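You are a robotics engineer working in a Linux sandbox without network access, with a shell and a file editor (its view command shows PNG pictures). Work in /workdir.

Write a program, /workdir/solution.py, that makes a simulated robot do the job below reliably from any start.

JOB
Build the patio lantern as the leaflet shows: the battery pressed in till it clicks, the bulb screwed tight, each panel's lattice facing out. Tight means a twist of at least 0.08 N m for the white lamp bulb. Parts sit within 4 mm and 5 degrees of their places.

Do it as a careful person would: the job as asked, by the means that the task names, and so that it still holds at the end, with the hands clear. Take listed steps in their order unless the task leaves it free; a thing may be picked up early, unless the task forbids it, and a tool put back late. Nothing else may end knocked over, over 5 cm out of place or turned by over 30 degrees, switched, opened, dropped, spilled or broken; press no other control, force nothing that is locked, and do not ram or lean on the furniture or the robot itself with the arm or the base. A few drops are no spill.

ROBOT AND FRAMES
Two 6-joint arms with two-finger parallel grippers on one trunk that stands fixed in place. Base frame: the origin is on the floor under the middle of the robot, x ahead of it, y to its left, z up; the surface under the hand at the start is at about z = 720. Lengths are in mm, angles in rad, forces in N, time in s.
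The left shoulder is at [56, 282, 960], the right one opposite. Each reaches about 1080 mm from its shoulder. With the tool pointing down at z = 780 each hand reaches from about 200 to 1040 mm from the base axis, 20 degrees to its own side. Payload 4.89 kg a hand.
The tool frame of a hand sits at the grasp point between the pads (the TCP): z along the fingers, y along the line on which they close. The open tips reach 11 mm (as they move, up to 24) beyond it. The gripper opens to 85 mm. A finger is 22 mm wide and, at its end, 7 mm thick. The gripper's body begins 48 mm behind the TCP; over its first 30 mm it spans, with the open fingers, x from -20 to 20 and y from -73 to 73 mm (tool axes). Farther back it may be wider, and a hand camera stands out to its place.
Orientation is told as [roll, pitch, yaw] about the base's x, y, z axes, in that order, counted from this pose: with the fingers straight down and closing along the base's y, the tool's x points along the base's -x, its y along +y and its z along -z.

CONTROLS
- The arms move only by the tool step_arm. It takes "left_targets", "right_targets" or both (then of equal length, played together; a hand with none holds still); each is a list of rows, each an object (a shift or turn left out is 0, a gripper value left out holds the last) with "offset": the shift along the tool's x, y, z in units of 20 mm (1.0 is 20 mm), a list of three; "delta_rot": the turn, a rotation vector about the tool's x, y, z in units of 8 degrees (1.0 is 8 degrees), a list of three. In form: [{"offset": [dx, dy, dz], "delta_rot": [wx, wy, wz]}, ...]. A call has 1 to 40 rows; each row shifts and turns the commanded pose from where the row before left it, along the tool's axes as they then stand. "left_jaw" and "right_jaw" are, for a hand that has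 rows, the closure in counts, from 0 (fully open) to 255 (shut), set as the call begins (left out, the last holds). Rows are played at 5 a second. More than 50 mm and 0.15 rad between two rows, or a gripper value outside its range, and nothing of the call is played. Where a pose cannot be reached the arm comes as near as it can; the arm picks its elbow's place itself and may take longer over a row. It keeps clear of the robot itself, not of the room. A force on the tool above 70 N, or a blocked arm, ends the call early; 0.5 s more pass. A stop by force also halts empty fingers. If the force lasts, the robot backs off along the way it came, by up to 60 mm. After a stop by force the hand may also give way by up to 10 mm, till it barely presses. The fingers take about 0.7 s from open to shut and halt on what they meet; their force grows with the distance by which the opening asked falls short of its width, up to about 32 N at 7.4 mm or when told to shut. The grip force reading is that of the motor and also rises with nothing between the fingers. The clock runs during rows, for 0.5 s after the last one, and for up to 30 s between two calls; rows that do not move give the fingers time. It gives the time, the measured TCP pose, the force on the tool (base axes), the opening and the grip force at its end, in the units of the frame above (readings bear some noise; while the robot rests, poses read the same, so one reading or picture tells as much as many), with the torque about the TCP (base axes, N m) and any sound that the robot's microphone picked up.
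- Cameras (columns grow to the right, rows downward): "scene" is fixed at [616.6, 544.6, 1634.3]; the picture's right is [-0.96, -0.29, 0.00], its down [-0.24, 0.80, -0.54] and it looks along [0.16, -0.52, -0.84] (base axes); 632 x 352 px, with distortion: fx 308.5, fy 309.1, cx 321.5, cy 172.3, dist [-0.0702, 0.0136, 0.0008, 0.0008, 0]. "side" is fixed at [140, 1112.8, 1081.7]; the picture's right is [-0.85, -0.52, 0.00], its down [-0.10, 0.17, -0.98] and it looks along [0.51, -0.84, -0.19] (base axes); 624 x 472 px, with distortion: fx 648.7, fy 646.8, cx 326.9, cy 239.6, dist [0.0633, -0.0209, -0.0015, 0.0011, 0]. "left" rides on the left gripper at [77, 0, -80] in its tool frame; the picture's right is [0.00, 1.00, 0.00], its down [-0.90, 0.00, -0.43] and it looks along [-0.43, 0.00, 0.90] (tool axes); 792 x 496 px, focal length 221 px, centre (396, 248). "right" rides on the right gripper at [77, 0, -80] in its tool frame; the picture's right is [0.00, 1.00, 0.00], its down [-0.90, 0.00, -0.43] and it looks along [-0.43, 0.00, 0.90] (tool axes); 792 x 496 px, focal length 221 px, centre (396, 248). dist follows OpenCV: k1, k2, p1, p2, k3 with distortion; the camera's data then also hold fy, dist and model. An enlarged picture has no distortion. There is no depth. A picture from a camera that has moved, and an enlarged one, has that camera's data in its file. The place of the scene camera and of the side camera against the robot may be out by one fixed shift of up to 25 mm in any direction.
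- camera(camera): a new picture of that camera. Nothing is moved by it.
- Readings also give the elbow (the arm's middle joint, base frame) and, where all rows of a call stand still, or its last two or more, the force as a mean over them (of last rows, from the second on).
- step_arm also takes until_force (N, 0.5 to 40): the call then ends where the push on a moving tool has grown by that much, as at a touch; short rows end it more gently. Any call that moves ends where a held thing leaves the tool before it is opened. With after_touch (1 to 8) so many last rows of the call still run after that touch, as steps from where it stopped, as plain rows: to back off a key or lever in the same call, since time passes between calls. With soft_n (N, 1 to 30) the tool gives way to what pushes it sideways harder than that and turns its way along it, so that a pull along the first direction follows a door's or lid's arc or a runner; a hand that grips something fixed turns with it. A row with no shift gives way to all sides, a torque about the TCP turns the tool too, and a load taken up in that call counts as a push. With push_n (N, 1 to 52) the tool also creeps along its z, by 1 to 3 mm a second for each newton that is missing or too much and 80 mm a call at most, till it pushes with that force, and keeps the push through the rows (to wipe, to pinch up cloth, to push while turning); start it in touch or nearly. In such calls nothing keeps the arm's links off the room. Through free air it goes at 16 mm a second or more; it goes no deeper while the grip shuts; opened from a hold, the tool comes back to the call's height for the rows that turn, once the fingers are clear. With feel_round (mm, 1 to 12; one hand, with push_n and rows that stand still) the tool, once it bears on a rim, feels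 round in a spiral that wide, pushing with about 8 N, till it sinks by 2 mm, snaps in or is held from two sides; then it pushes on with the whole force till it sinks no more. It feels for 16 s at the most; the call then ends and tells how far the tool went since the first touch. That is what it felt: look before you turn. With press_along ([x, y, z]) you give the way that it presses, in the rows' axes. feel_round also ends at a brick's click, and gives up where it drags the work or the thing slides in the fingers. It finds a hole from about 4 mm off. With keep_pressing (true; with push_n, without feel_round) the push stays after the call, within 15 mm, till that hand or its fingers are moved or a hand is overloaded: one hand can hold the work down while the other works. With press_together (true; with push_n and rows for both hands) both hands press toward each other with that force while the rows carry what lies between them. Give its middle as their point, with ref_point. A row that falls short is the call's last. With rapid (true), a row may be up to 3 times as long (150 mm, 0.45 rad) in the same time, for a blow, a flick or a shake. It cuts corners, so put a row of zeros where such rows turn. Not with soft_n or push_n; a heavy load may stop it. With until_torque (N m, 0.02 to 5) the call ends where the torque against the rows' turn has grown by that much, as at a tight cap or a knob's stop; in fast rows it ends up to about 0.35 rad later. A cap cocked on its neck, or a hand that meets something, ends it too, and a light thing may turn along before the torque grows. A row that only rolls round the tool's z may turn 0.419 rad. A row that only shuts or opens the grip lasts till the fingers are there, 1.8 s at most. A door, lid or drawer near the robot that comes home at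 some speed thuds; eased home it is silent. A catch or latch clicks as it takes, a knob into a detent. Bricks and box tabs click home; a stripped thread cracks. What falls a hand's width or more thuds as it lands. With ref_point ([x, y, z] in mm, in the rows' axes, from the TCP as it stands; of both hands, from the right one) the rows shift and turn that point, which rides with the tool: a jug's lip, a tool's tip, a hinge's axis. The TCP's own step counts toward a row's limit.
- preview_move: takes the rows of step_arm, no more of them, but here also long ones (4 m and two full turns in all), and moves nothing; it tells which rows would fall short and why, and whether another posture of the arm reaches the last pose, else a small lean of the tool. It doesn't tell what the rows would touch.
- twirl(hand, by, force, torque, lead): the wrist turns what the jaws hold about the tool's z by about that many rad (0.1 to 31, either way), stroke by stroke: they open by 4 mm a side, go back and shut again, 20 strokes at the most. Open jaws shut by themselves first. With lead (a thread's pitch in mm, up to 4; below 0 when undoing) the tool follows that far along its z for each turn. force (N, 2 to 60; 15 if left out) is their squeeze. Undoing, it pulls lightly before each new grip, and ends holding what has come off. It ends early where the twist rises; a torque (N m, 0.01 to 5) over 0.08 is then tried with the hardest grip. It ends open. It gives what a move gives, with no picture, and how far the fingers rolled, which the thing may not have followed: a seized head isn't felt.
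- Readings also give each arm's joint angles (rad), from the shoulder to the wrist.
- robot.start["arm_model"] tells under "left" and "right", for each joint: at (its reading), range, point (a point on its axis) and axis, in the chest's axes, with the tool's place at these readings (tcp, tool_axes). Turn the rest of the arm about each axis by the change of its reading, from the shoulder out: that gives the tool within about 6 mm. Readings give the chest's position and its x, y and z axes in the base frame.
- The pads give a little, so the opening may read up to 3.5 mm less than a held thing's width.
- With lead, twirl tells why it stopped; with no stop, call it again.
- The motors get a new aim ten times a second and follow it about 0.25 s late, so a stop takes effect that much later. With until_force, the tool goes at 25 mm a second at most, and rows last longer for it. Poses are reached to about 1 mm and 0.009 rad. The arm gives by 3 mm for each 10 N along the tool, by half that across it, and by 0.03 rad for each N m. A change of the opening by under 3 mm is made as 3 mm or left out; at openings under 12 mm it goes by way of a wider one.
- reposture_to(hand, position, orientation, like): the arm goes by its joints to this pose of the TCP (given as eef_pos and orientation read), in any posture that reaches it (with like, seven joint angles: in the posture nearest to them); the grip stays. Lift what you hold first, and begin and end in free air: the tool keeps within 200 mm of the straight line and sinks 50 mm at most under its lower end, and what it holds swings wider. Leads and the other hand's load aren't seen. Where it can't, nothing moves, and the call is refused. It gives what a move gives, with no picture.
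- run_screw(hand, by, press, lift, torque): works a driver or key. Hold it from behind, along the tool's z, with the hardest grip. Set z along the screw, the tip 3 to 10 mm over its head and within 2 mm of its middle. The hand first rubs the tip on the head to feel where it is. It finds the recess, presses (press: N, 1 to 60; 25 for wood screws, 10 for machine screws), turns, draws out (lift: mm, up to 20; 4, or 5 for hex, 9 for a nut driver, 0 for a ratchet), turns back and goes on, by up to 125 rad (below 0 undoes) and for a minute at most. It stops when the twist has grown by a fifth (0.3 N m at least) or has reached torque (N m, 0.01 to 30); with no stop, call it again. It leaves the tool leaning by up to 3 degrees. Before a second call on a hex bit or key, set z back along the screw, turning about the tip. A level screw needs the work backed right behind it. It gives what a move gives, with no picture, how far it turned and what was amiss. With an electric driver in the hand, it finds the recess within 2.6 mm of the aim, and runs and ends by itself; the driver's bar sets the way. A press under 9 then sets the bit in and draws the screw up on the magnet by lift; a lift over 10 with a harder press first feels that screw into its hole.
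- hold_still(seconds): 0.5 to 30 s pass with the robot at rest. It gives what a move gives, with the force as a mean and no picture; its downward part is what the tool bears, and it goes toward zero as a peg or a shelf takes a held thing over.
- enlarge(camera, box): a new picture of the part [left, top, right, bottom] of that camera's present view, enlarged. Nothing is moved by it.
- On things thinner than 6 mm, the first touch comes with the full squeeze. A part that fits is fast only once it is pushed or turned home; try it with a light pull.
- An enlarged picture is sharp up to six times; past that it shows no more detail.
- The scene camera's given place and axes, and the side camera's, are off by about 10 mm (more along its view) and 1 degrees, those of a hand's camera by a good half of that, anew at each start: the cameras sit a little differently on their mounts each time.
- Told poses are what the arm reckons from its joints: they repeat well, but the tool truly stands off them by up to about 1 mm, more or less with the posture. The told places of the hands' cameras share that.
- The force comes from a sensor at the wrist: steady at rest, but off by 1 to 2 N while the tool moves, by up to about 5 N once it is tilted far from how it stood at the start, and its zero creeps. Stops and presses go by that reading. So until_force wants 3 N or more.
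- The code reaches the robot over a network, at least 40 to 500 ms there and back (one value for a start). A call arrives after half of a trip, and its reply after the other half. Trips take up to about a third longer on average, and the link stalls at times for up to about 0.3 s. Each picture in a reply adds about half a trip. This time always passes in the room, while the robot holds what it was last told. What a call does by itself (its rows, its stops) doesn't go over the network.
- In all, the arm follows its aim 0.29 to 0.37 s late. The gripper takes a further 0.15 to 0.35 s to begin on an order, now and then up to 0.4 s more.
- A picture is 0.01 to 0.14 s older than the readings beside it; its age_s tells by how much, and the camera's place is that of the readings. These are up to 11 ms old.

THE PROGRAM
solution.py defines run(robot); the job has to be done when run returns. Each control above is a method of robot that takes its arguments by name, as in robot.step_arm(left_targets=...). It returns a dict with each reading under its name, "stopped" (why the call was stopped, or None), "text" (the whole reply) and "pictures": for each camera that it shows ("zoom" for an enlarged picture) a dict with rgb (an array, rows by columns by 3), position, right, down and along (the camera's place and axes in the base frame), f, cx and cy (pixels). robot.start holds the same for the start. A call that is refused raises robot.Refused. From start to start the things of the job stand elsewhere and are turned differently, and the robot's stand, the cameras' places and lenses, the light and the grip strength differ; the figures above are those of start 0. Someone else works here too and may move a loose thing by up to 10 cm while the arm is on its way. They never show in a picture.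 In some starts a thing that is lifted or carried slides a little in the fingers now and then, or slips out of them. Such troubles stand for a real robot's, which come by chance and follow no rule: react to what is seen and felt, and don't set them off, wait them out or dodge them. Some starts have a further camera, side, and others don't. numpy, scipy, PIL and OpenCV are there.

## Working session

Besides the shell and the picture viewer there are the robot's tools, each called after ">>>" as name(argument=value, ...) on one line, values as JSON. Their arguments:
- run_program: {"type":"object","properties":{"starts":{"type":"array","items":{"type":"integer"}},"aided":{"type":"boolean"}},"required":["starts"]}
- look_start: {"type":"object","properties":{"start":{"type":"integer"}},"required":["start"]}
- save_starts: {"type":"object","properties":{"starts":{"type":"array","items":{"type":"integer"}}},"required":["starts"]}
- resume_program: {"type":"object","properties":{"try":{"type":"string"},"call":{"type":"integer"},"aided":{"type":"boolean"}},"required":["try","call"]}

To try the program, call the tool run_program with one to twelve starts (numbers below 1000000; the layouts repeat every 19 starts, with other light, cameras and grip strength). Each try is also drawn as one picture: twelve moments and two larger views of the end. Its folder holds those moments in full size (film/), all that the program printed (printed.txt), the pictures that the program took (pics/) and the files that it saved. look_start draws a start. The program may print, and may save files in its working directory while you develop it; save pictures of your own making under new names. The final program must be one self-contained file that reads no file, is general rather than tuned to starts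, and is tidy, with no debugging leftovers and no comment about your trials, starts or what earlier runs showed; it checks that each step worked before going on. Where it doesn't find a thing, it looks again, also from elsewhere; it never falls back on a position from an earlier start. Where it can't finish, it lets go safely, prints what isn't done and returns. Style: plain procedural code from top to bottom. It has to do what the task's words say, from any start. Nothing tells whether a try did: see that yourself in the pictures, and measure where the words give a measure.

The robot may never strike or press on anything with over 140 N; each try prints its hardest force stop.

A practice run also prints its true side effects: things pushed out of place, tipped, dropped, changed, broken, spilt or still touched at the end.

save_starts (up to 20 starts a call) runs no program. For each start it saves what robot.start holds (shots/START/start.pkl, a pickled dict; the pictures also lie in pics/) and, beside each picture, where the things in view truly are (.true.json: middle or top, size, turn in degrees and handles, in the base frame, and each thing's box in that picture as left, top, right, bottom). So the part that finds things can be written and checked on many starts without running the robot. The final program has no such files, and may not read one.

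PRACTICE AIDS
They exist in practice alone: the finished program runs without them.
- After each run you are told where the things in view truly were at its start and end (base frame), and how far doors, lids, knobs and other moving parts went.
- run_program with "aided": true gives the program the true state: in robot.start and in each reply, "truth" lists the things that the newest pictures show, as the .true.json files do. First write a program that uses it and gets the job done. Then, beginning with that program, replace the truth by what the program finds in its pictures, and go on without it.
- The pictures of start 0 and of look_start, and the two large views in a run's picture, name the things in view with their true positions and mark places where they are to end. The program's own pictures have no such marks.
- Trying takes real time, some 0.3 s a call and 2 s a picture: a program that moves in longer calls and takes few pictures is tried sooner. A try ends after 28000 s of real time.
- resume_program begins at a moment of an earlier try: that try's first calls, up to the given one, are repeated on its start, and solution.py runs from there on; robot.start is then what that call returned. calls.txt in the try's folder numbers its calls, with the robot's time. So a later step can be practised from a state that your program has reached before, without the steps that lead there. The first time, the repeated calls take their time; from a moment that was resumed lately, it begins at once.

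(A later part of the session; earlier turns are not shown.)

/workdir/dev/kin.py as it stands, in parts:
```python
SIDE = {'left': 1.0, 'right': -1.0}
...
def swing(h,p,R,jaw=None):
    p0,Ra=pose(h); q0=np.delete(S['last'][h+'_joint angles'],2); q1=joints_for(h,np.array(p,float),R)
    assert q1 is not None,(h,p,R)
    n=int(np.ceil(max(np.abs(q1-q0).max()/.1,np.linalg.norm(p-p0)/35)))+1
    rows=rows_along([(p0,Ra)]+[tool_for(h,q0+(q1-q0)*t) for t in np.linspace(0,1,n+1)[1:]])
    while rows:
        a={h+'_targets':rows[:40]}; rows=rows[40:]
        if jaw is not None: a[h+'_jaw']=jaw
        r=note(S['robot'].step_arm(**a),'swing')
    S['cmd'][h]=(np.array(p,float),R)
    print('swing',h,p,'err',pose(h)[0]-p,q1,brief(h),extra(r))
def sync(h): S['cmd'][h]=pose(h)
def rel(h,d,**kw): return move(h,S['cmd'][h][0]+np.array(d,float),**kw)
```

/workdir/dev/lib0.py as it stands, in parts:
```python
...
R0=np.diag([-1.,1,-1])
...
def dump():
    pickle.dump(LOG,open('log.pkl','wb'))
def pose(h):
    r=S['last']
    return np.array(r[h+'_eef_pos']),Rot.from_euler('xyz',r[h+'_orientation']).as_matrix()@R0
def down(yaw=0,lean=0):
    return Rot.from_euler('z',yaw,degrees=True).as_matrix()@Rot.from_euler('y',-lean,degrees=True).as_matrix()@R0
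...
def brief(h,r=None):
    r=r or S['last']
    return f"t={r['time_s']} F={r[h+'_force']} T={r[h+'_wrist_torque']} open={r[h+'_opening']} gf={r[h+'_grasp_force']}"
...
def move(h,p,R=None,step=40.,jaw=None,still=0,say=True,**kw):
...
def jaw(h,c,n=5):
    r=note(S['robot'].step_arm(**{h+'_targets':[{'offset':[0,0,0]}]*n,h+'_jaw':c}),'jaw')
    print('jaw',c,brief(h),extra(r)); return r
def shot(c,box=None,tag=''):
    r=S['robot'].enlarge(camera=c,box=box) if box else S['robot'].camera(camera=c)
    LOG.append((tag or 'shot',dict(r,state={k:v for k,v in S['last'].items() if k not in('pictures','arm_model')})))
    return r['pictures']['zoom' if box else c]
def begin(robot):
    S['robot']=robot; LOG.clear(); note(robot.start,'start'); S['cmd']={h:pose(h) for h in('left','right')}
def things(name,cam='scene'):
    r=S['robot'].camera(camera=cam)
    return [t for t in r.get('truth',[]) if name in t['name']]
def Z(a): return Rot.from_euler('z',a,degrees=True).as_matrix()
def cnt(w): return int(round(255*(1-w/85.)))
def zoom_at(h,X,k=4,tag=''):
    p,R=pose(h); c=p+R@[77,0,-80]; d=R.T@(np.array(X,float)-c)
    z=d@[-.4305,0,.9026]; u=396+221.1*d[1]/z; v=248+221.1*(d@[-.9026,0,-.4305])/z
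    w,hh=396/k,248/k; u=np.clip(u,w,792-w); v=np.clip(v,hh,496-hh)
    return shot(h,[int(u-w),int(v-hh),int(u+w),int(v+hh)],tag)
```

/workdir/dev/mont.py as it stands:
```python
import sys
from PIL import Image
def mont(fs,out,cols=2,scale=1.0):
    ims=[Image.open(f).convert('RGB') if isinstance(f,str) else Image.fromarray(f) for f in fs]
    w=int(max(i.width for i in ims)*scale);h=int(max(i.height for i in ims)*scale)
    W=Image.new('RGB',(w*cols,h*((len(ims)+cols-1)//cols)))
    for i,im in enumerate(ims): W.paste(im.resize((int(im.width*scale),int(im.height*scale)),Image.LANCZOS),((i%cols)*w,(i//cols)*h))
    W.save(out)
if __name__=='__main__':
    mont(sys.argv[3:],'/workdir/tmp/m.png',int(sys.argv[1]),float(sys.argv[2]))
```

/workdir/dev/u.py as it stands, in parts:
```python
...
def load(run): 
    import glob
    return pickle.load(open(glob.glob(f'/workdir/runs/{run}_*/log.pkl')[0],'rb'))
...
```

View /workdir/tmp/m.png

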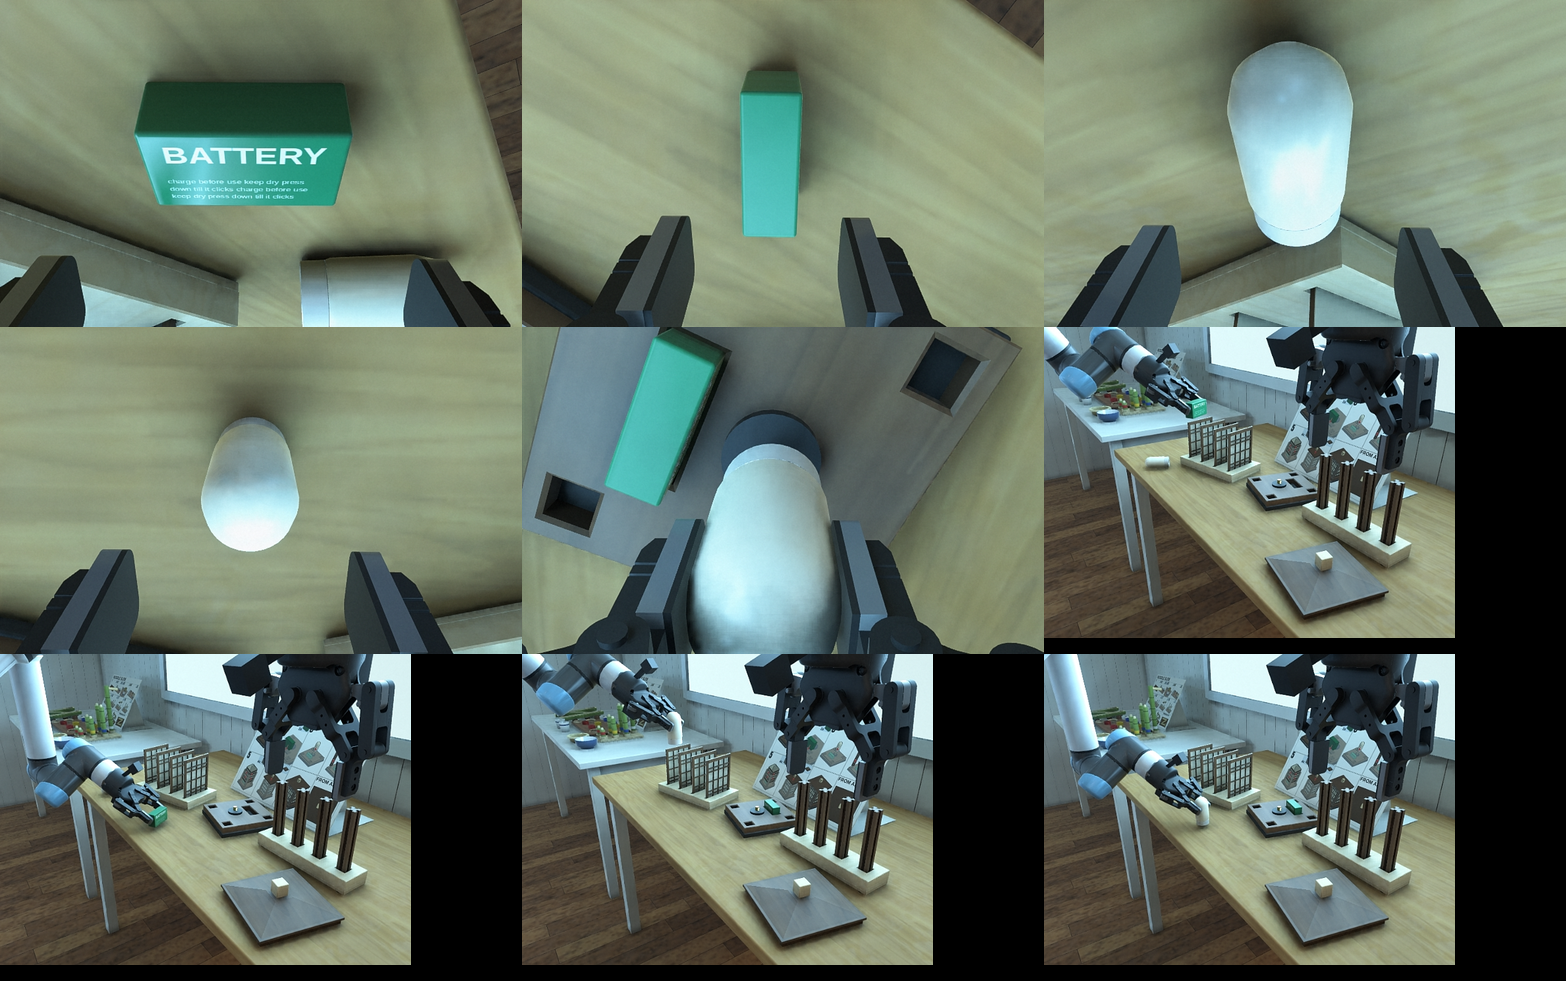

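```bash
cd /workdir; cat > dev/e5.py <<'E'
def run(robot):
    begin(robot); h='left'
    move('right',[550,-400,1050],down(0))
    t=sorted(things('lattice',h),key=lambda t:t['centre'][1])[0]; c=np.array(t['centre'])*[1,1,0]
    hold=things('panel holder')[0]; print(t,hold)
    c=np.array(hold['centre'])*[1,1,0]+Z(hold['yaw'])@[0,-90,0]
    move(h,c+[0,0,930],down(t['yaw']),jaw=cnt(30)); zoom_at(h,c+[0,0,867],3)
    move(h,c+[0,0,862],until_force=6); jaw(h,255,2); move(h,c+[0,0,900],step=10); move(h,c+[0,0,1050]); sync(h)
    shot(h); P,R=pose(h); zoom_at(h,P+R@[51,0,60],2.5)
    ps=[np.array(t['centre']) for t in things('grooved',h) if t['foot_top_z'][1]>888]; print(ps)
    m=np.array([639.05,79.5,0]); A=Z(-13)
    swing(h,m+[0,0,1050],down(-13)); move(h,m+[0,0,1028]); zoom_at(h,m+[0,0,890],3); zoom_at(h,m+A@[-55,0,890],6);zoom_at(h,m+A@[55,0,890],6)
    for dx,dy in [(0,-3),(0,-2),(0,-1),(0,0),(0,1),(0,2),(0,3),(-3,0),(-2,0),(-1,0),(1,0),(2,0),(3,0)]:
        move(h,m+A@[dx,dy,1028],say=False); p0=pose(h)[0]
        r=move(h,m+A@[dx,dy,1012],until_force=3,step=2,say=False)
        print(dx,dy,A.T@(p0-m),A.T@(pose(h)[0]-m),brief(h),bool(r['stopped']),[(t['centre'],t['tilt']) for t in r['truth'] if t['centre'][2]>810 and t['name']!='leaflet'])
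        move(h,m+A@[dx,dy,1028],down(-13),say=False)
    move(h,m+[0,0,1028]); r=move(h,m+[0,0,1012],until_force=3,step=2)
    if r['stopped']: rel(h,[0,0,0],still=2,push_n=8,feel_round=4)
    sync(h); rel(h,[0,0,-150],until_force=8,step=10); shot(h)
    jaw(h,cnt(20),2); rel(h,[0,0,80]); zoom_at(h,m+[0,0,890],2.5)
    print([(t['centre'],t['yaw'],t['tilt'],t['foot_top_z']) for t in things('',h) if t['centre'][2]>810])
    dump()
E
cat dev/lib0.py dev/kin.py dev/e5.py > solution.py; tail -22 runs/005_start14/calls.txt | head -12
```

```text
65 101.2 s step_arm
66 101.3 s enlarge
67 103.6 s step_arm
68 105.2 s step_arm
69 107.3 s step_arm
70 109.7 s step_arm
71 111.4 s step_arm
72 113.8 s step_arm
73 114.0 s camera
74 114.3 s camera
75 116.4 s step_arm
76 116.6 s enlarge
```

>>> resume_program(try="005_start14", call=75, aided=true)

```text
start 14: the program ran to its end; ended at 204 s after 64 calls; force stops 0; side effects: none; picture: runs/007_start14/film.png
truly, at the start (base frame, mm): lantern base middle [696.0, 22.0, 743.0], turned -13.0 degrees; grooved post middle [800.0, -166.0, 808.0], turned -110.0 degrees; grooved post middle [778.0, -224.0, 808.0], turned -110.0 degrees; grooved post middle [757.0, -282.0, 808.0], turned -110.0 degrees; grooved post middle [735.0, -340.0, 808.0], turned -110.0 degrees; lattice panel middle [768.0, 385.0, 797.0], turned -20.0 degrees; lattice panel middle [748.0, 329.0, 797.0], turned -20.0 degrees; lattice panel middle [728.0, 272.0, 797.0], turned -20.0 degrees; lattice panel middle [708.0, 216.0, 797.0], turned -20.0 degrees; lantern roof middle [559.0, -254.0, 748.0], turned 125.0 degrees; green battery pack middle [540.0, 300.0, 731.0], turned 87.0 degrees; white lamp bulb middle [529.0, 416.0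, 738.0], turned -81.0 degrees; post holder middle [767.0, -253.0, 737.0], turned -20.0 degrees; panel holder middle [739.0, 304.0, 734.0], turned -20.0 degrees
truly, at the end (base frame, mm): lantern base middle [626.0, 23.0, 743.0], turned -13.0 degrees; grooved post middle [696.0, 66.0, 812.0], turned -103.0 degrees; grooved post middle [583.0, 92.0, 812.0], turned -103.0 degrees; grooved post middle [757.0, -282.0, 808.0], turned -110.0 degrees; grooved post middle [735.0, -340.0, 808.0], turned -110.0 degrees; lattice panel middle [768.0, 385.0, 797.0], turned -20.0 degrees; lattice panel middle [748.0, 329.0, 797.0], turned -20.0 degrees; lattice panel middle [728.0, 272.0, 797.0], turned -20.0 degrees; lattice panel middle [640.0, 79.0, 819.0], turned -13.0 degrees; lantern roof middle [559.0, -254.0, 748.0], turned 125.0 degrees; green battery pack middle [540.0, 300.0, 731.0], turned 87.0 degrees; white lamp bulb middle [529.0, 416.0, 738.0], turned -81.0 degrees; panel holder middle [739.0, 304.0, 734.0], turned -20.0 degrees; leaflet middle [979.0, 13.0, 853.0], turned -89.0 degrees; post holder middle [767.0, -253.0, 737.0], turned -20.0 degrees
2.972 1027.5  ] [   0.198    2.919 1023.8  ] t=163.4 F=[1.2, -0.4, 0.5] T=[0.06, 0.17, 0.02] open=4.3 gf=22.6 True [([696.0, 67.0, 812.0], 0), ([583.0, 92.0, 812.0], 0), ([641.0, 82.0, 960.0], 0)]
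-3 0 [  -3.414    0.341 1028.   ] [  -3.339    0.461 1011.8  ] t=167.9 F=[1.1, -0.1, 0.1] T=[0.0, 0.16, 0.0] open=4.3 gf=22.5 False [([696.0, 67.0, 812.0], 0), ([581.0, 93.0, 812.0], 1), ([637.0, 81.0, 948.0], 0)]
-2 0 [  -2.028    0.558 1027.7  ] [  -2.245    0.611 1012.3  ] t=172.5 F=[1.3, 0.1, 0.3] T=[-0.03, 0.18, 0.02] open=4.3 gf=22.6 False [([696.0, 67.0, 812.0], 0), ([582.0, 93.0, 812.0], 0), ([638.0, 81.0, 948.0], 0)]
-1 0 [  -1.6      0.041 1028.2  ] [  -1.405    0.086 1012.4  ] t=177.0 F=[0.7, 0.3, 0.5] T=[-0.05, 0.1, 0.01] open=4.3 gf=22.7 False [([696.0, 67.0, 812.0], 0), ([583.0, 93.0, 812.0], 0), ([638.0, 80.0, 948.0], 0)]
1 0 [   0.603   -0.169 1028.5  ] [   0.678   -0.049 1011.6  ] t=181.5 F=[1.4, 0.4, 0.4] T=[-0.06, 0.22, 0.01] open=4.3 gf=22.4 False [([696.0, 66.0, 812.0], 0), ([583.0, 92.0, 812.0], 0), ([640.0, 79.0, 947.0], 0)]
2 0 [   1.945    0.244 1027.7  ] [   2.162    0.191 1011.8  ] t=186.0 F=[0.9, 0.5, -0.3] T=[-0.06, 0.14, 0.01] open=4.3 gf=22.3 False [([697.0, 66.0, 812.0], 1), ([583.0, 92.0, 812.0], 0), ([642.0, 79.0, 948.0], 0)]
3 0 [   2.59    -0.326 1028.1  ] [   2.972    0.686 1024.   ] t=189.7 F=[0.5, 0.3, 0.9] T=[-0.06, 0.04, 0.01] open=4.3 gf=22.9 True [([696.0, 67.0, 812.0], 0), ([583.0, 92.0, 812.0], 0), ([643.0, 80.0, 959.0], 0)]
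move left [ 639.05   79.5  1028.  ] err [ 0.25 -0.2  -0.3 ] [ 0.    0.   -0.01] t=191.7 F=[0.8, -0.4, 0.0] T=[0.05, 0.12, 0.01] open=4.3 gf=23.0 []
move left [ 639.05   79.5  1012.  ] err [-0.05  0.   -0.7 ] [ 0.    0.   -0.01] t=194.2 F=[1.1, 0.0, 0.4] T=[0.0, 0.17, 0.02] open=4.3 gf=22.5 []
move left [639.   79.5 861.3] err [ 0.5 -0.3 22.5] [-0.03 -0.11  0.  ] t=200.6 F=[0.7, -0.5, 0.4] T=[0.02, 0.05, 0.01] open=4.3 gf=22.5 ["stopped in row 15 (left hand): the force on the tool changed by as much as was asked; the commanded pose now lies on the row's line, as far along as the tool got"]
jaw 195 t=202.5 F=[0.7, -0.4, -0.6] T=[0.05, 0.11, 0.01] open=19.9 gf=0.1 []
move left [639.5  79.2 963.8] err [0.  0.  0.2] [-0.04 -0.17  0.  ] t=203.7 F=[0.7, -0.2, -0.4] T=[0.04, 0.1, -0.01] open=19.9 gf=0.1 []
[([696.0, 66.0, 812.0], -103.0, 0, [734.0, 890.0]), ([583.0, 92.0, 812.0], -103.0, 0, [734.0, 890.0]), ([640.0, 79.0, 819.0], -13.0, 0, [750.0, 889.0]), ([979.0, 13.0, 853.0], -89.0, 0, [720.0, 985.0])]
```

```bash
cd /workdir; cut -c1-300 runs/007_start14/printed.txt | sed 's/ T=.* gf=[0-9.]*//' | head -20; python3 dev/mont.py 3 0.66 $(ls runs/007_start14/pics/*zoom.png | tail -6)
```

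```text
move right [ 550. -400. 1050.] err [0.8 0.5 0.7] [0.11 0.   0.06] t=118.6 F=[0.6, 0.4, 0.2] []
{'name': 'lattice panel', 'centre': [708.0, 216.0, 797.0], 'size': [103.0, 4.0, 139.0], 'yaw': -20.0, 'tilt': 3, 'foot_top_z': [728.0, 867.0]} {'name': 'panel holder', 'centre': [739.0, 304.0, 734.0], 'size': [132.0, 240.0, 28.0], 'yaw': -20.0, 'tilt': 0, 'foot_top_z': [720.0, 748.0]}
move left [708.218 219.428 930.   ] err [-0.018  0.372 -0.4  ] [-0.04 -0.11  0.12] t=120.8 F=[0.9, 0.5, -0.8] []
move left [708.218 219.428 862.   ] err [ 0.282  0.372 -0.1  ] [-0.04 -0.11  0.12] t=124.7 F=[0.8, -0.3, 0.6] []
jaw 255 t=126.3 F=[0.7, -0.3, 0.9] []
move left [708.218 219.428 900.   ] err [-0.418  0.472 -0.4  ] [-0.04 -0.11  0.12] t=128.0 F=[0.7, 0.3, -0.5] []
move left [ 708.218  219.428 1050.   ] err [-0.218  0.472 -0.7  ] [-0.04 -0.11  0.12] t=129.7 F=[0.3, 0.4, -0.1] []
[array([695.,  67., 812.]), array([582.,  92., 812.])]
swing left [ 639.05   79.5  1050.  ] err [0.15 0.5  0.6 ] [0.331 0.413 1.305 1.718 1.571 0.104] t=132.5 F=[0.8, 0.3, 0.7] []
move left [ 639.05   79.5  1028.  ] err [-0.35  0.3   0.9 ] [-0.13  0.21 -0.01] t=133.6 F=[0.5, 0.3, 0.4] []
0 -3 [   0.019   -2.972 1029.   ] [   0.431   -2.979 1023.8  ] t=137.2 F=[1.2, -0.7, 0.4] True [([696.0, 67.0, 812.0], 0), ([582.0, 92.0, 812.0], 0), ([640.0, 76.0, 959.0], 0)]
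0 -2 [   0.304   -1.982 1028.1  ] [  -0.079   -1.66  1012.1  ] t=141.7 F=[1.6, -0.3, 0.1] False [([696.0, 66.0, 812.0], 1), ([581.0, 93.0, 812.0], 1), ([640.0, 78.0, 948.0], 0)]
0 -1 [  -0.206   -0.663 1028.   ] [  -0.086   -0.738 1012.   ] t=146.2 F=[0.7, -0.5, -0.3] False [([696.0, 67.0, 812.0], 0), ([583.0, 92.0, 812.0], 0), ([639.0, 79.0, 948.0], 0)]
0 0 [   0.244    0.056 1028.2  ] [  -0.289    0.139 1012.   ] t=150.7 F=[1.2, 0.7, -0.4] False [([696.0, 67.0, 812.0], 0), ([583.0, 92.0, 812.0], 0), ([640.0, 80.0, 948.0], 0)]
0 1 [  -0.169    1.398 1028.3  ] [  -0.176    0.986 1012.2  ] t=155.2 F=[1.2, -0.3, -0.3] False [([696.0, 67.0, 812.0], 0), ([583.0, 93.0, 812.0], 0), ([640.0, 81.0, 948.0], 0)]
0 2 [   0.228    1.9   1027.9  ] [  -0.326    2.08  1012.3  ] t=159.7 F=[1.3, -0.4, 0.0] False [([696.0, 67.0, 812.0], 1), ([583.0, 93.0, 812.0], 1), ([640.0, 82.0, 948.0], 0)]
0 3 [  -0.019    2.972 1027.5  ] [   0.198    2.919 1023.8  ] t=163.4 F=[1.2, -0.4, 0.5] True [([696.0, 67.0, 812.0], 0), ([583.0, 92.0, 812.0], 0), ([641.0, 82.0, 960.0], 0)]
-3 0 [  -3.414    0.341 1028.   ] [  -3.339    0.461 1011.8  ] t=167.9 F=[1.1, -0.1, 0.1] False [([696.0, 67.0, 812.0], 0), ([581.0, 93.0, 812.0], 1), ([637.0, 81.0, 948.0], 0)]
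-2 0 [  -2.028    0.558 1027.7  ] [  -2.245    0.611 1012.3  ] t=172.5 F=[1.3, 0.1, 0.3] False [([696.0, 67.0, 812.0], 0), ([582.0, 93.0, 812.0], 0), ([638.0, 81.0, 948.0], 0)]
-1 0 [  -1.6      0.041 1028.2  ] [  -1.405    0.086 1012.4  ] t=177.0 F=[0.7, 0.3, 0.5] False [([696.0, 67.0, 812.0], 0), ([583.0, 93.0, 812.0], 0), ([638.0, 80.0, 948.0], 0)]
```

View /workdir/tmp/m.png

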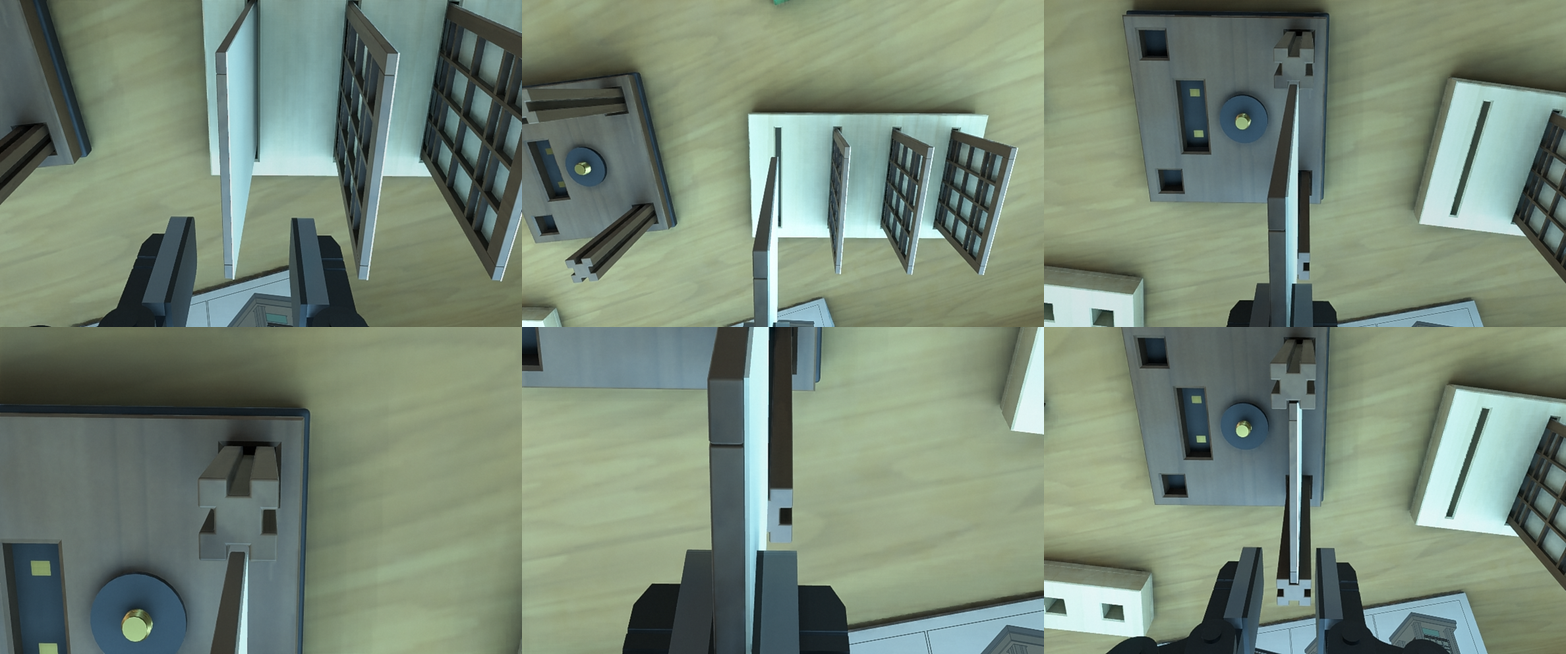

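```bash
cd /workdir
cat > dev/e6.py <<'E'
def run(robot):
    begin(robot)
    for h in SIDE: swing(h,np.array([620,200*SIDE[h],1200.]),down(0,8))
    for h in SIDE:
        shot(h,[198,45,594,293],'survey_'+h)
    for h in SIDE: shot(h,None,'wide_'+h)
    shot('scene'); dump()
E
cat dev/lib0.py dev/kin.py dev/e6.py | sed "s/    print('swing'/    0 and print('swing'/" > solution.py; python3 - <<'E'
import sys; sys.path.insert(0,'dev')
from u import *
for run in ('004','005','006','007'):
    L=load(run); A={'left':[],'right':[]}
    for t,r in L:
        if 'state' in r:
            for c,p in r['pictures'].items():
                st=r['state']
                for h in A:
                    P=np.array(st[h+'_eef_pos']); R=Rot.from_euler('xyz',st[h+'_orientation']).as_matrix()@R0
                    if np.linalg.norm(P-p['position'])<120: A[h].append(np.r_[R.T@(p['position']-P),R.T@p['along']*1000,R.T@p['right']*1000])
    for h in A:
        if A[h]: print(run,h,len(A[h]),np.mean(A[h],0).round(2),np.std(A[h],0).round(2))
L=load('005')
for t,r in L[30:60]:
    if 'time_s' in r and 73<r['time_s']<83: print(t,r['time_s'],r['right_eef_pos'],r['right_force'])
E
```

```text
004 right 24 [  76.94   -0.01  -80.18 -430.27   -0.3   902.7    -0.38 1000.02    0.14] [0.31 0.19 0.11 1.11 1.24 0.54 0.7  0.04 1.22]
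005 left 6 [  77.14   -0.16  -81.23 -430.19   -0.35  902.74   -0.44 1000.02    0.14] [0.54 0.75 0.5  1.4  0.82 0.64 0.85 0.05 0.72]
005 right 7 [  76.47   -0.07  -80.27 -430.38    1.1   902.65   -0.72 1000.03   -1.53] [0.18 0.35 0.25 0.68 0.83 0.35 0.57 0.04 0.81]
006 left 7 [  76.18   -0.15  -80.8  -430.32   -0.01  902.69    0.5  1000.02    0.23] [0.36 0.43 0.32 0.63 0.79 0.29 0.62 0.04 0.72]
007 left 8 [  77.56    0.43  -81.69 -429.71    0.6   902.93   -0.55  999.98   -0.9 ] [0.15 0.1  0.18 0.24 0.38 0.11 0.72 0.03 0.35]
move 74.4 [696.0, 67.5, 878.6] [0.8, 0.1, 0.8]
move 76.0 [695.9, 67.5, 878.6] [0.9, 0.3, 0.2]
move 78.0 [695.9, 67.6, 875.0] [-0.9, -0.6, 16.9]
jaw 80.7 [696.1, 67.7, 875.1] [-0.2, 0.3, 0.4]
move 82.4 [695.3, 66.8, 989.7] [-0.4, 0.3, -0.2]
```

>>> run_program(starts=[0,1,2,3,4,5,6,8,9,10], aided=true)

```text
start 0: the program ran to its end; ended at 5 s after 7 calls; force stops 0; side effects: none; picture: runs/008_start0/film.png
truly, at the start (base frame, mm): lantern base middle [859.0, 39.0, 743.0], turned -154.0 degrees; grooved post middle [924.0, -146.0, 808.0], turned -98.0 degrees; grooved post middle [915.0, -208.0, 808.0], turned -98.0 degrees; grooved post middle [906.0, -269.0, 808.0], turned -98.0 degrees; grooved post middle [897.0, -330.0, 808.0], turned -98.0 degrees; lattice panel middle [929.0, 429.0, 797.0], turned -21.0 degrees; lattice panel middle [908.0, 373.0, 797.0], turned -21.0 degrees; lattice panel middle [886.0, 316.0, 797.0], turned -21.0 degrees; lattice panel middle [865.0, 260.0, 797.0], turned -21.0 degrees; lantern roof middle [689.0, -293.0, 748.0], turned 5.0 degrees; green battery pack middle [652.0, 397.0, 731.0], turned 61.0 degrees; white lamp bulb middle [627.0, 47.0, 738.0], turned -59.0 degrees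; post holder middle [910.0, -238.0, 737.0], turned -8.0 degrees; panel holder middle [898.0, 348.0, 734.0], turned -21.0 degrees
truly, at the end (base frame, mm): lantern base middle [859.0, 39.0, 743.0], turned -154.0 degrees; grooved post middle [924.0, -146.0, 808.0], turned -98.0 degrees; grooved post middle [915.0, -208.0, 808.0], turned -98.0 degrees; grooved post middle [906.0, -269.0, 808.0], turned -98.0 degrees; grooved post middle [897.0, -330.0, 808.0], turned -98.0 degrees; lattice panel middle [929.0, 429.0, 797.0], turned -21.0 degrees; lattice panel middle [908.0, 373.0, 797.0], turned -21.0 degrees; lattice panel middle [886.0, 316.0, 797.0], turned -21.0 degrees; lattice panel middle [865.0, 260.0, 797.0], turned -21.0 degrees; lantern roof middle [689.0, -293.0, 748.0], turned 5.0 degrees; green battery pack middle [652.0, 397.0, 731.0], turned 61.0 degrees; white lamp bulb middle [627.0, 47.0, 738.0], turned -59.0 degrees

start 1: the program ran to its end; ended at 5 s after 7 calls; force stops 0; side effects: none; picture: runs/008_start1/film.png
truly, at the start (base frame, mm): lantern base middle [711.0, 26.0, 743.0], turned 26.0 degrees; grooved post middle [888.0, -105.0, 808.0], turned -85.0 degrees; grooved post middle [894.0, -166.0, 808.0], turned -85.0 degrees; grooved post middle [899.0, -228.0, 808.0], turned -85.0 degrees; grooved post middle [905.0, -290.0, 808.0], turned -85.0 degrees; lattice panel middle [912.0, 309.0, 797.0], turned 0.0 degrees; lattice panel middle [912.0, 249.0, 797.0], turned 0.0 degrees; lattice panel middle [911.0, 189.0, 797.0], turned 0.0 degrees; lattice panel middle [911.0, 129.0, 797.0], turned 0.0 degrees; lantern roof middle [707.0, -349.0, 748.0], turned 106.0 degrees; green battery pack middle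 [661.0, 282.0, 731.0], turned -152.0 degrees; white lamp bulb middle [767.0, 482.0, 738.0], turned 110.0 degrees; post holder middle [897.0, -197.0, 737.0], turned 5.0 degrees
truly, at the end (base frame, mm): lantern base middle [711.0, 26.0, 743.0], turned 26.0 degrees; grooved post middle [888.0, -105.0, 808.0], turned -85.0 degrees; grooved post middle [894.0, -166.0, 808.0], turned -85.0 degrees; grooved post middle [899.0, -228.0, 808.0], turned -85.0 degrees; grooved post middle [905.0, -290.0, 808.0], turned -85.0 degrees; lattice panel middle [912.0, 309.0, 797.0], turned 0.0 degrees; lattice panel middle [912.0, 249.0, 797.0], turned 0.0 degrees; lattice panel middle [911.0, 189.0, 797.0], turned 0.0 degrees; lattice panel middle [911.0, 129.0, 797.0], turned 0.0 degrees; lantern roof middle [707.0, -349.0, 748.0], turned 106.0 degrees; green battery pack middle [661.0, 282.0, 731.0], turned -152.0 degrees; white lamp bulb middle [767.0, 482.0, 738.0], turned 110.0 degrees

start 2: the program ran to its end; ended at 5 s after 7 calls; force stops 0; side effects: none; picture: runs/008_start2/film.png
truly, at the start (base frame, mm): lantern base middle [770.0, 17.0, 743.0], turned -91.0 degrees; grooved post middle [926.0, -168.0, 808.0], turned -83.0 degrees; grooved post middle [934.0, -230.0, 808.0], turned -83.0 degrees; grooved post middle [942.0, -291.0, 808.0], turned -83.0 degrees; grooved post middle [950.0, -353.0, 808.0], turned -83.0 degrees; lattice panel middle [908.0, 364.0, 797.0], turned -21.0 degrees; lattice panel middle [886.0, 308.0, 797.0], turned -21.0 degrees; lattice panel middle [864.0, 252.0, 797.0], turned -21.0 degrees; lattice panel middle [842.0, 196.0, 797.0], turned -21.0 degrees; lantern roof middle [742.0, -308.0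, 748.0], turned -60.0 degrees; green battery pack middle [626.0, -42.0, 731.0], turned -123.0 degrees; white lamp bulb middle [928.0, 35.0, 738.0], turned -106.0 degrees; panel holder middle [877.0, 284.0, 734.0], turned -21.0 degrees
truly, at the end (base frame, mm): lantern base middle [770.0, 17.0, 743.0], turned -91.0 degrees; grooved post middle [926.0, -168.0, 808.0], turned -83.0 degrees; grooved post middle [934.0, -230.0, 808.0], turned -83.0 degrees; grooved post middle [942.0, -291.0, 808.0], turned -83.0 degrees; grooved post middle [950.0, -353.0, 808.0], turned -83.0 degrees; lattice panel middle [908.0, 364.0, 797.0], turned -21.0 degrees; lattice panel middle [886.0, 308.0, 797.0], turned -21.0 degrees; lattice panel middle [864.0, 252.0, 797.0], turned -21.0 degrees; lattice panel middle [842.0, 196.0, 797.0], turned -21.0 degrees; lantern roof middle [742.0, -308.0, 748.0], turned -60.0 degrees; green battery pack middle [626.0, -42.0, 731.0], turned -123.0 degrees; white lamp bulb middle [928.0, 35.0, 738.0], turned -106.0 degrees

start 3: the program ran to its end; ended at 7 s after 7 calls; force stops 0; side effects: none; picture: runs/008_start3/film.png
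truly, at the start (base frame, mm): lantern base middle [754.0, 47.0, 743.0], turned 86.0 degrees; grooved post middle [857.0, -158.0, 808.0], turned -81.0 degrees; grooved post middle [867.0, -220.0, 808.0], turned -81.0 degrees; grooved post middle [876.0, -281.0, 808.0], turned -81.0 degrees; grooved post middle [885.0, -342.0, 808.0], turned -81.0 degrees; lattice panel middle [880.0, 432.0, 797.0], turned -4.0 degrees; lattice panel middle [876.0, 372.0, 797.0], turned -4.0 degrees; lattice panel middle [872.0, 312.0, 797.0], turned -4.0 degrees; lattice panel middle [868.0, 252.0, 797.0], turned -4.0 degrees; lantern roof middle [675.0, -254.0, 748.0], turned -112.0 degrees; green battery pack middle [705.0, 482.0, 731.0], turned -21.0 degrees; white lamp bulb middle [745.0, 398.0, 738.0], turned -50.0 degrees; post holder middle [871.0, -250.0, 737.0], turned 9.0 degrees
truly, at the end (base frame, mm): lantern base middle [754.0, 47.0, 743.0], turned 86.0 degrees; grooved post middle [857.0, -158.0, 808.0], turned -81.0 degrees; grooved post middle [867.0, -220.0, 808.0], turned -81.0 degrees; grooved post middle [876.0, -281.0, 808.0], turned -81.0 degrees; grooved post middle [885.0, -342.0, 808.0], turned -81.0 degrees; lattice panel middle [880.0, 432.0, 797.0], turned -4.0 degrees; lattice panel middle [876.0, 372.0, 797.0], turned -4.0 degrees; lattice panel middle [872.0, 312.0, 797.0], turned -4.0 degrees; lattice panel middle [868.0, 252.0, 797.0], turned -4.0 degrees; lantern roof middle [675.0, -254.0, 748.0], turned -112.0 degrees; green battery pack middle [705.0, 482.0, 731.0], turned -21.0 degrees; white lamp bulb middle [745.0, 398.0, 738.0], turned -50.0 degrees

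start 4: the program ran to its end; ended at 7 s after 7 calls; force stops 0; side effects: none; picture: runs/008_start4/film.png
truly, at the start (base frame, mm): lantern base middle [738.0, -57.0, 743.0], turned -50.0 degrees; grooved post middle [854.0, -225.0, 808.0], turned -96.0 degrees; grooved post middle [847.0, -286.0, 808.0], turned -96.0 degrees; grooved post middle [840.0, -348.0, 808.0], turned -96.0 degrees; grooved post middle [833.0, -410.0, 808.0], turned -96.0 degrees; lattice panel middle [764.0, 353.0, 797.0], turned -22.0 degrees; lattice panel middle [741.0, 297.0, 797.0], turned -22.0 degrees; lattice panel middle [719.0, 242.0, 797.0], turned -22.0 degrees; lattice panel middle [696.0, 186.0, 797.0], turned -22.0 degrees; lantern roof middle [666.0, -390.0, 748.0], turned -28.0 degrees; green battery pack middle [561.0, 281.0, 731.0], turned -29.0 degrees; white lamp bulb middle [683.0, 104.0, 738.0], turned 72.0 degrees; panel holder middle [731.0, 273.0, 734.0], turned -22.0 degrees
truly, at the end (base frame, mm): lantern base middle [738.0, -57.0, 743.0], turned -50.0 degrees; grooved post middle [854.0, -225.0, 808.0], turned -96.0 degrees; grooved post middle [847.0, -286.0, 808.0], turned -96.0 degrees; grooved post middle [840.0, -348.0, 808.0], turned -96.0 degrees; grooved post middle [833.0, -410.0, 808.0], turned -96.0 degrees; lattice panel middle [764.0, 353.0, 797.0], turned -22.0 degrees; lattice panel middle [741.0, 297.0, 797.0], turned -22.0 degrees; lattice panel middle [719.0, 242.0, 797.0], turned -22.0 degrees; lattice panel middle [696.0, 186.0, 797.0], turned -22.0 degrees; lantern roof middle [666.0, -390.0, 748.0], turned -28.0 degrees; green battery pack middle [561.0, 281.0, 731.0], turned -29.0 degrees; white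 lamp bulb middle [683.0, 104.0, 738.0], turned 72.0 degrees

start 5: the program ran to its end; ended at 7 s after 7 calls; force stops 0; side effects: none; picture: runs/008_start5/film.png
truly, at the start (base frame, mm): lantern base middle [679.0, -66.0, 743.0], turned -81.0 degrees; grooved post middle [893.0, -254.0, 808.0], turned -79.0 degrees; grooved post middle [905.0, -314.0, 808.0], turned -79.0 degrees; grooved post middle [917.0, -375.0, 808.0], turned -79.0 degrees; grooved post middle [929.0, -436.0, 808.0], turned -79.0 degrees; lattice panel middle [695.0, 296.0, 797.0], turned 23.0 degrees; lattice panel middle [719.0, 240.0, 797.0], turned 23.0 degrees; lattice panel middle [742.0, 185.0, 797.0], turned 23.0 degrees; lattice panel middle [765.0, 130.0, 797.0], turned 23.0 degrees; lantern roof middle [712.0, -454.0, 748.0], turned 81.0 degrees; green battery pack middle [935.0, 193.0, 731.0], turned 35.0 degrees; white lamp bulb middle [890.0, -135.0, 738.0], turned -132.0 degrees; panel holder middle [729.0, 216.0, 734.0], turned 23.0 degrees; post holder middle [911.0, -345.0, 737.0], turned 11.0 degrees
truly, at the end (base frame, mm): lantern base middle [679.0, -66.0, 743.0], turned -81.0 degrees; grooved post middle [893.0, -254.0, 808.0], turned -79.0 degrees; grooved post middle [905.0, -314.0, 808.0], turned -79.0 degrees; grooved post middle [917.0, -375.0, 808.0], turned -79.0 degrees; grooved post middle [929.0, -436.0, 808.0], turned -79.0 degrees; lattice panel middle [695.0, 296.0, 797.0], turned 23.0 degrees; lattice panel middle [719.0, 240.0, 797.0], turned 23.0 degrees; lattice panel middle [742.0, 185.0, 797.0], turned 23.0 degrees; lattice panel middle [765.0, 130.0, 797.0], turned 23.0 degrees; lantern roof middle [712.0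, -454.0, 748.0], turned 81.0 degrees; green battery pack middle [935.0, 193.0, 731.0], turned 35.0 degrees; white lamp bulb middle [890.0, -135.0, 738.0], turned -132.0 degrees

start 6: the program ran to its end; ended at 6 s after 7 calls; force stops 0; side effects: none; picture: runs/008_start6/film.png
truly, at the start (base frame, mm): lantern base middle [735.0, 74.0, 743.0], turned -171.0 degrees; grooved post middle [840.0, -83.0, 808.0], turned -67.0 degrees; grooved post middle [864.0, -140.0, 808.0], turned -67.0 degrees; grooved post middle [889.0, -197.0, 808.0], turned -67.0 degrees; grooved post middle [913.0, -254.0, 808.0], turned -67.0 degrees; lattice panel middle [815.0, 436.0, 797.0], turned 10.0 degrees; lattice panel middle [825.0, 377.0, 797.0], turned 10.0 degrees; lattice panel middle [836.0, 318.0, 797.0], turned 10.0 degrees; lattice panel middle [847.0, 259.0, 797.0], turned 10.0 degrees; lantern roof middle [679.0, -215.0, 748.0], turned -94.0 degrees; green battery pack middle [636.0, 481.0, 731.0], turned 43.0 degrees; white lamp bulb middle [585.0, 248.0, 738.0], turned 14.0 degrees; panel holder middle [830.0, 352.0, 734.0], turned 10.0 degrees; post holder middle [877.0, -169.0, 737.0], turned 23.0 degrees
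truly, at the end (base frame, mm): lantern base middle [735.0, 74.0, 743.0], turned -171.0 degrees; grooved post middle [840.0, -83.0, 808.0], turned -67.0 degrees; grooved post middle [864.0, -140.0, 808.0], turned -67.0 degrees; grooved post middle [889.0, -197.0, 808.0], turned -67.0 degrees; grooved post middle [913.0, -254.0, 808.0], turned -67.0 degrees; lattice panel middle [815.0, 436.0, 797.0], turned 10.0 degrees; lattice panel middle [825.0, 377.0, 797.0], turned 10.0 degrees; lattice panel middle [836.0, 318.0, 797.0], turned 10.0 degrees; lattice panel middle [847.0, 259.0, 797.0], turned 10.0 degrees; lantern roof middle [679.0, -215.0, 748.0], turned -94.0 degrees; green battery pack middle [636.0, 481.0, 731.0], turned 43.0 degrees; white lamp bulb middle [585.0, 248.0, 738.0], turned 14.0 degrees

start 8: the program ran to its end; ended at 6 s after 7 calls; force stops 0; side effects: none; picture: runs/008_start8/film.png
truly, at the start (base frame, mm): lantern base middle [832.0, -62.0, 743.0], turned 81.0 degrees; grooved post middle [815.0, -276.0, 808.0], turned -69.0 degrees; grooved post middle [837.0, -334.0, 808.0], turned -69.0 degrees; grooved post middle [859.0, -392.0, 808.0], turned -69.0 degrees; grooved post middle [881.0, -450.0, 808.0], turned -69.0 degrees; lattice panel middle [805.0, 303.0, 797.0], turned -7.0 degrees; lattice panel middle [797.0, 244.0, 797.0], turned -7.0 degrees; lattice panel middle [789.0, 184.0, 797.0], turned -7.0 degrees; lattice panel middle [781.0, 125.0, 797.0], turned -7.0 degrees; lantern roof middle [638.0, -329.0, 748.0], turned -103.0 degrees; green battery pack middle [611.0, 243.0, 731.0], turned 144.0 degrees; white lamp bulb middle [633.0, 133.0, 738.0], turned 54.0 degrees; panel holder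 middle [794.0, 218.0, 734.0], turned -7.0 degrees
truly, at the end (base frame, mm): lantern base middle [832.0, -62.0, 743.0], turned 81.0 degrees; grooved post middle [815.0, -276.0, 808.0], turned -69.0 degrees; grooved post middle [837.0, -334.0, 808.0], turned -69.0 degrees; grooved post middle [859.0, -392.0, 808.0], turned -69.0 degrees; grooved post middle [881.0, -450.0, 808.0], turned -69.0 degrees; lattice panel middle [805.0, 303.0, 797.0], turned -7.0 degrees; lattice panel middle [797.0, 244.0, 797.0], turned -7.0 degrees; lattice panel middle [789.0, 184.0, 797.0], turned -7.0 degrees; lattice panel middle [781.0, 125.0, 797.0], turned -7.0 degrees; lantern roof middle [638.0, -329.0, 748.0], turned -103.0 degrees; green battery pack middle [611.0, 243.0, 731.0], turned 144.0 degrees; white lamp bulb middle [633.0, 133.0, 738.0], turned 54.0 degrees

start 9: the program ran to its end; ended at 6 s after 7 calls; force stops 0; side effects: none; picture: runs/008_start9/film.png
truly, at the start (base frame, mm): lantern base middle [918.0, -27.0, 743.0], turned 161.0 degrees; grooved post middle [874.0, -212.0, 808.0], turned -69.0 degrees; grooved post middle [897.0, -270.0, 808.0], turned -69.0 degrees; grooved post middle [919.0, -328.0, 808.0], turned -69.0 degrees; grooved post middle [941.0, -386.0, 808.0], turned -69.0 degrees; lattice panel middle [864.0, 385.0, 797.0], turned 8.0 degrees; lattice panel middle [872.0, 326.0, 797.0], turned 8.0 degrees; lattice panel middle [880.0, 266.0, 797.0], turned 8.0 degrees; lattice panel middle [888.0, 207.0, 797.0], turned 8.0 degrees; lantern roof middle [687.0, -89.0, 748.0], turned 113.0 degrees; green battery pack middle [660.0, 106.0, 731.0], turned -19.0 degrees; white lamp bulb middle [672.0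, 332.0, 738.0], turned 118.0 degrees; panel holder middle [876.0, 300.0, 734.0], turned 8.0 degrees
truly, at the end (base frame, mm): lantern base middle [918.0, -27.0, 743.0], turned 161.0 degrees; grooved post middle [874.0, -212.0, 808.0], turned -69.0 degrees; grooved post middle [897.0, -270.0, 808.0], turned -69.0 degrees; grooved post middle [919.0, -328.0, 808.0], turned -69.0 degrees; grooved post middle [941.0, -386.0, 808.0], turned -69.0 degrees; lattice panel middle [864.0, 385.0, 797.0], turned 8.0 degrees; lattice panel middle [872.0, 326.0, 797.0], turned 8.0 degrees; lattice panel middle [880.0, 266.0, 797.0], turned 8.0 degrees; lattice panel middle [888.0, 207.0, 797.0], turned 8.0 degrees; lantern roof middle [687.0, -89.0, 748.0], turned 113.0 degrees; green battery pack middle [660.0, 106.0, 731.0], turned -19.0 degrees; white lamp bulb middle [672.0, 332.0, 738.0], turned 118.0 degrees

start 10: the program ran to its end; ended at 8 s after 7 calls; force stops 0; side effects: none; picture: runs/008_start10/film.png
truly, at the start (base frame, mm): lantern base middle [844.0, -37.0, 743.0], turned 56.0 degrees; grooved post middle [859.0, -238.0, 808.0], turned -67.0 degrees; grooved post middle [883.0, -295.0, 808.0], turned -67.0 degrees; grooved post middle [908.0, -352.0, 808.0], turned -67.0 degrees; grooved post middle [932.0, -409.0, 808.0], turned -67.0 degrees; lattice panel middle [832.0, 313.0, 797.0], turned -6.0 degrees; lattice panel middle [826.0, 254.0, 797.0], turned -6.0 degrees; lattice panel middle [820.0, 194.0, 797.0], turned -6.0 degrees; lattice panel middle [814.0, 134.0, 797.0], turned -6.0 degrees; lantern roof middle [695.0, -288.0, 748.0], turned -84.0 degrees; green battery pack middle [629.0, 82.0, 731.0],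 turned 124.0 degrees; white lamp bulb middle [630.0, -27.0, 738.0], turned -99.0 degrees; panel holder middle [823.0, 228.0, 734.0], turned -6.0 degrees; post holder middle [896.0, -323.0, 737.0], turned 23.0 degrees
truly, at the end (base frame, mm): lantern base middle [844.0, -37.0, 743.0], turned 56.0 degrees; grooved post middle [859.0, -238.0, 808.0], turned -67.0 degrees; grooved post middle [883.0, -295.0, 808.0], turned -67.0 degrees; grooved post middle [908.0, -352.0, 808.0], turned -67.0 degrees; grooved post middle [932.0, -409.0, 808.0], turned -67.0 degrees; lattice panel middle [832.0, 313.0, 797.0], turned -6.0 degrees; lattice panel middle [826.0, 254.0, 797.0], turned -6.0 degrees; lattice panel middle [820.0, 194.0, 797.0], turned -6.0 degrees; lattice panel middle [814.0, 134.0, 797.0], turned -6.0 degrees; lantern roof middle [695.0, -288.0, 748.0], turned -84.0 degrees; green battery pack middle [629.0, 82.0, 731.0], turned 124.0 degrees; white lamp bulb middle [630.0, -27.0, 738.0], turned -99.0 degrees
```

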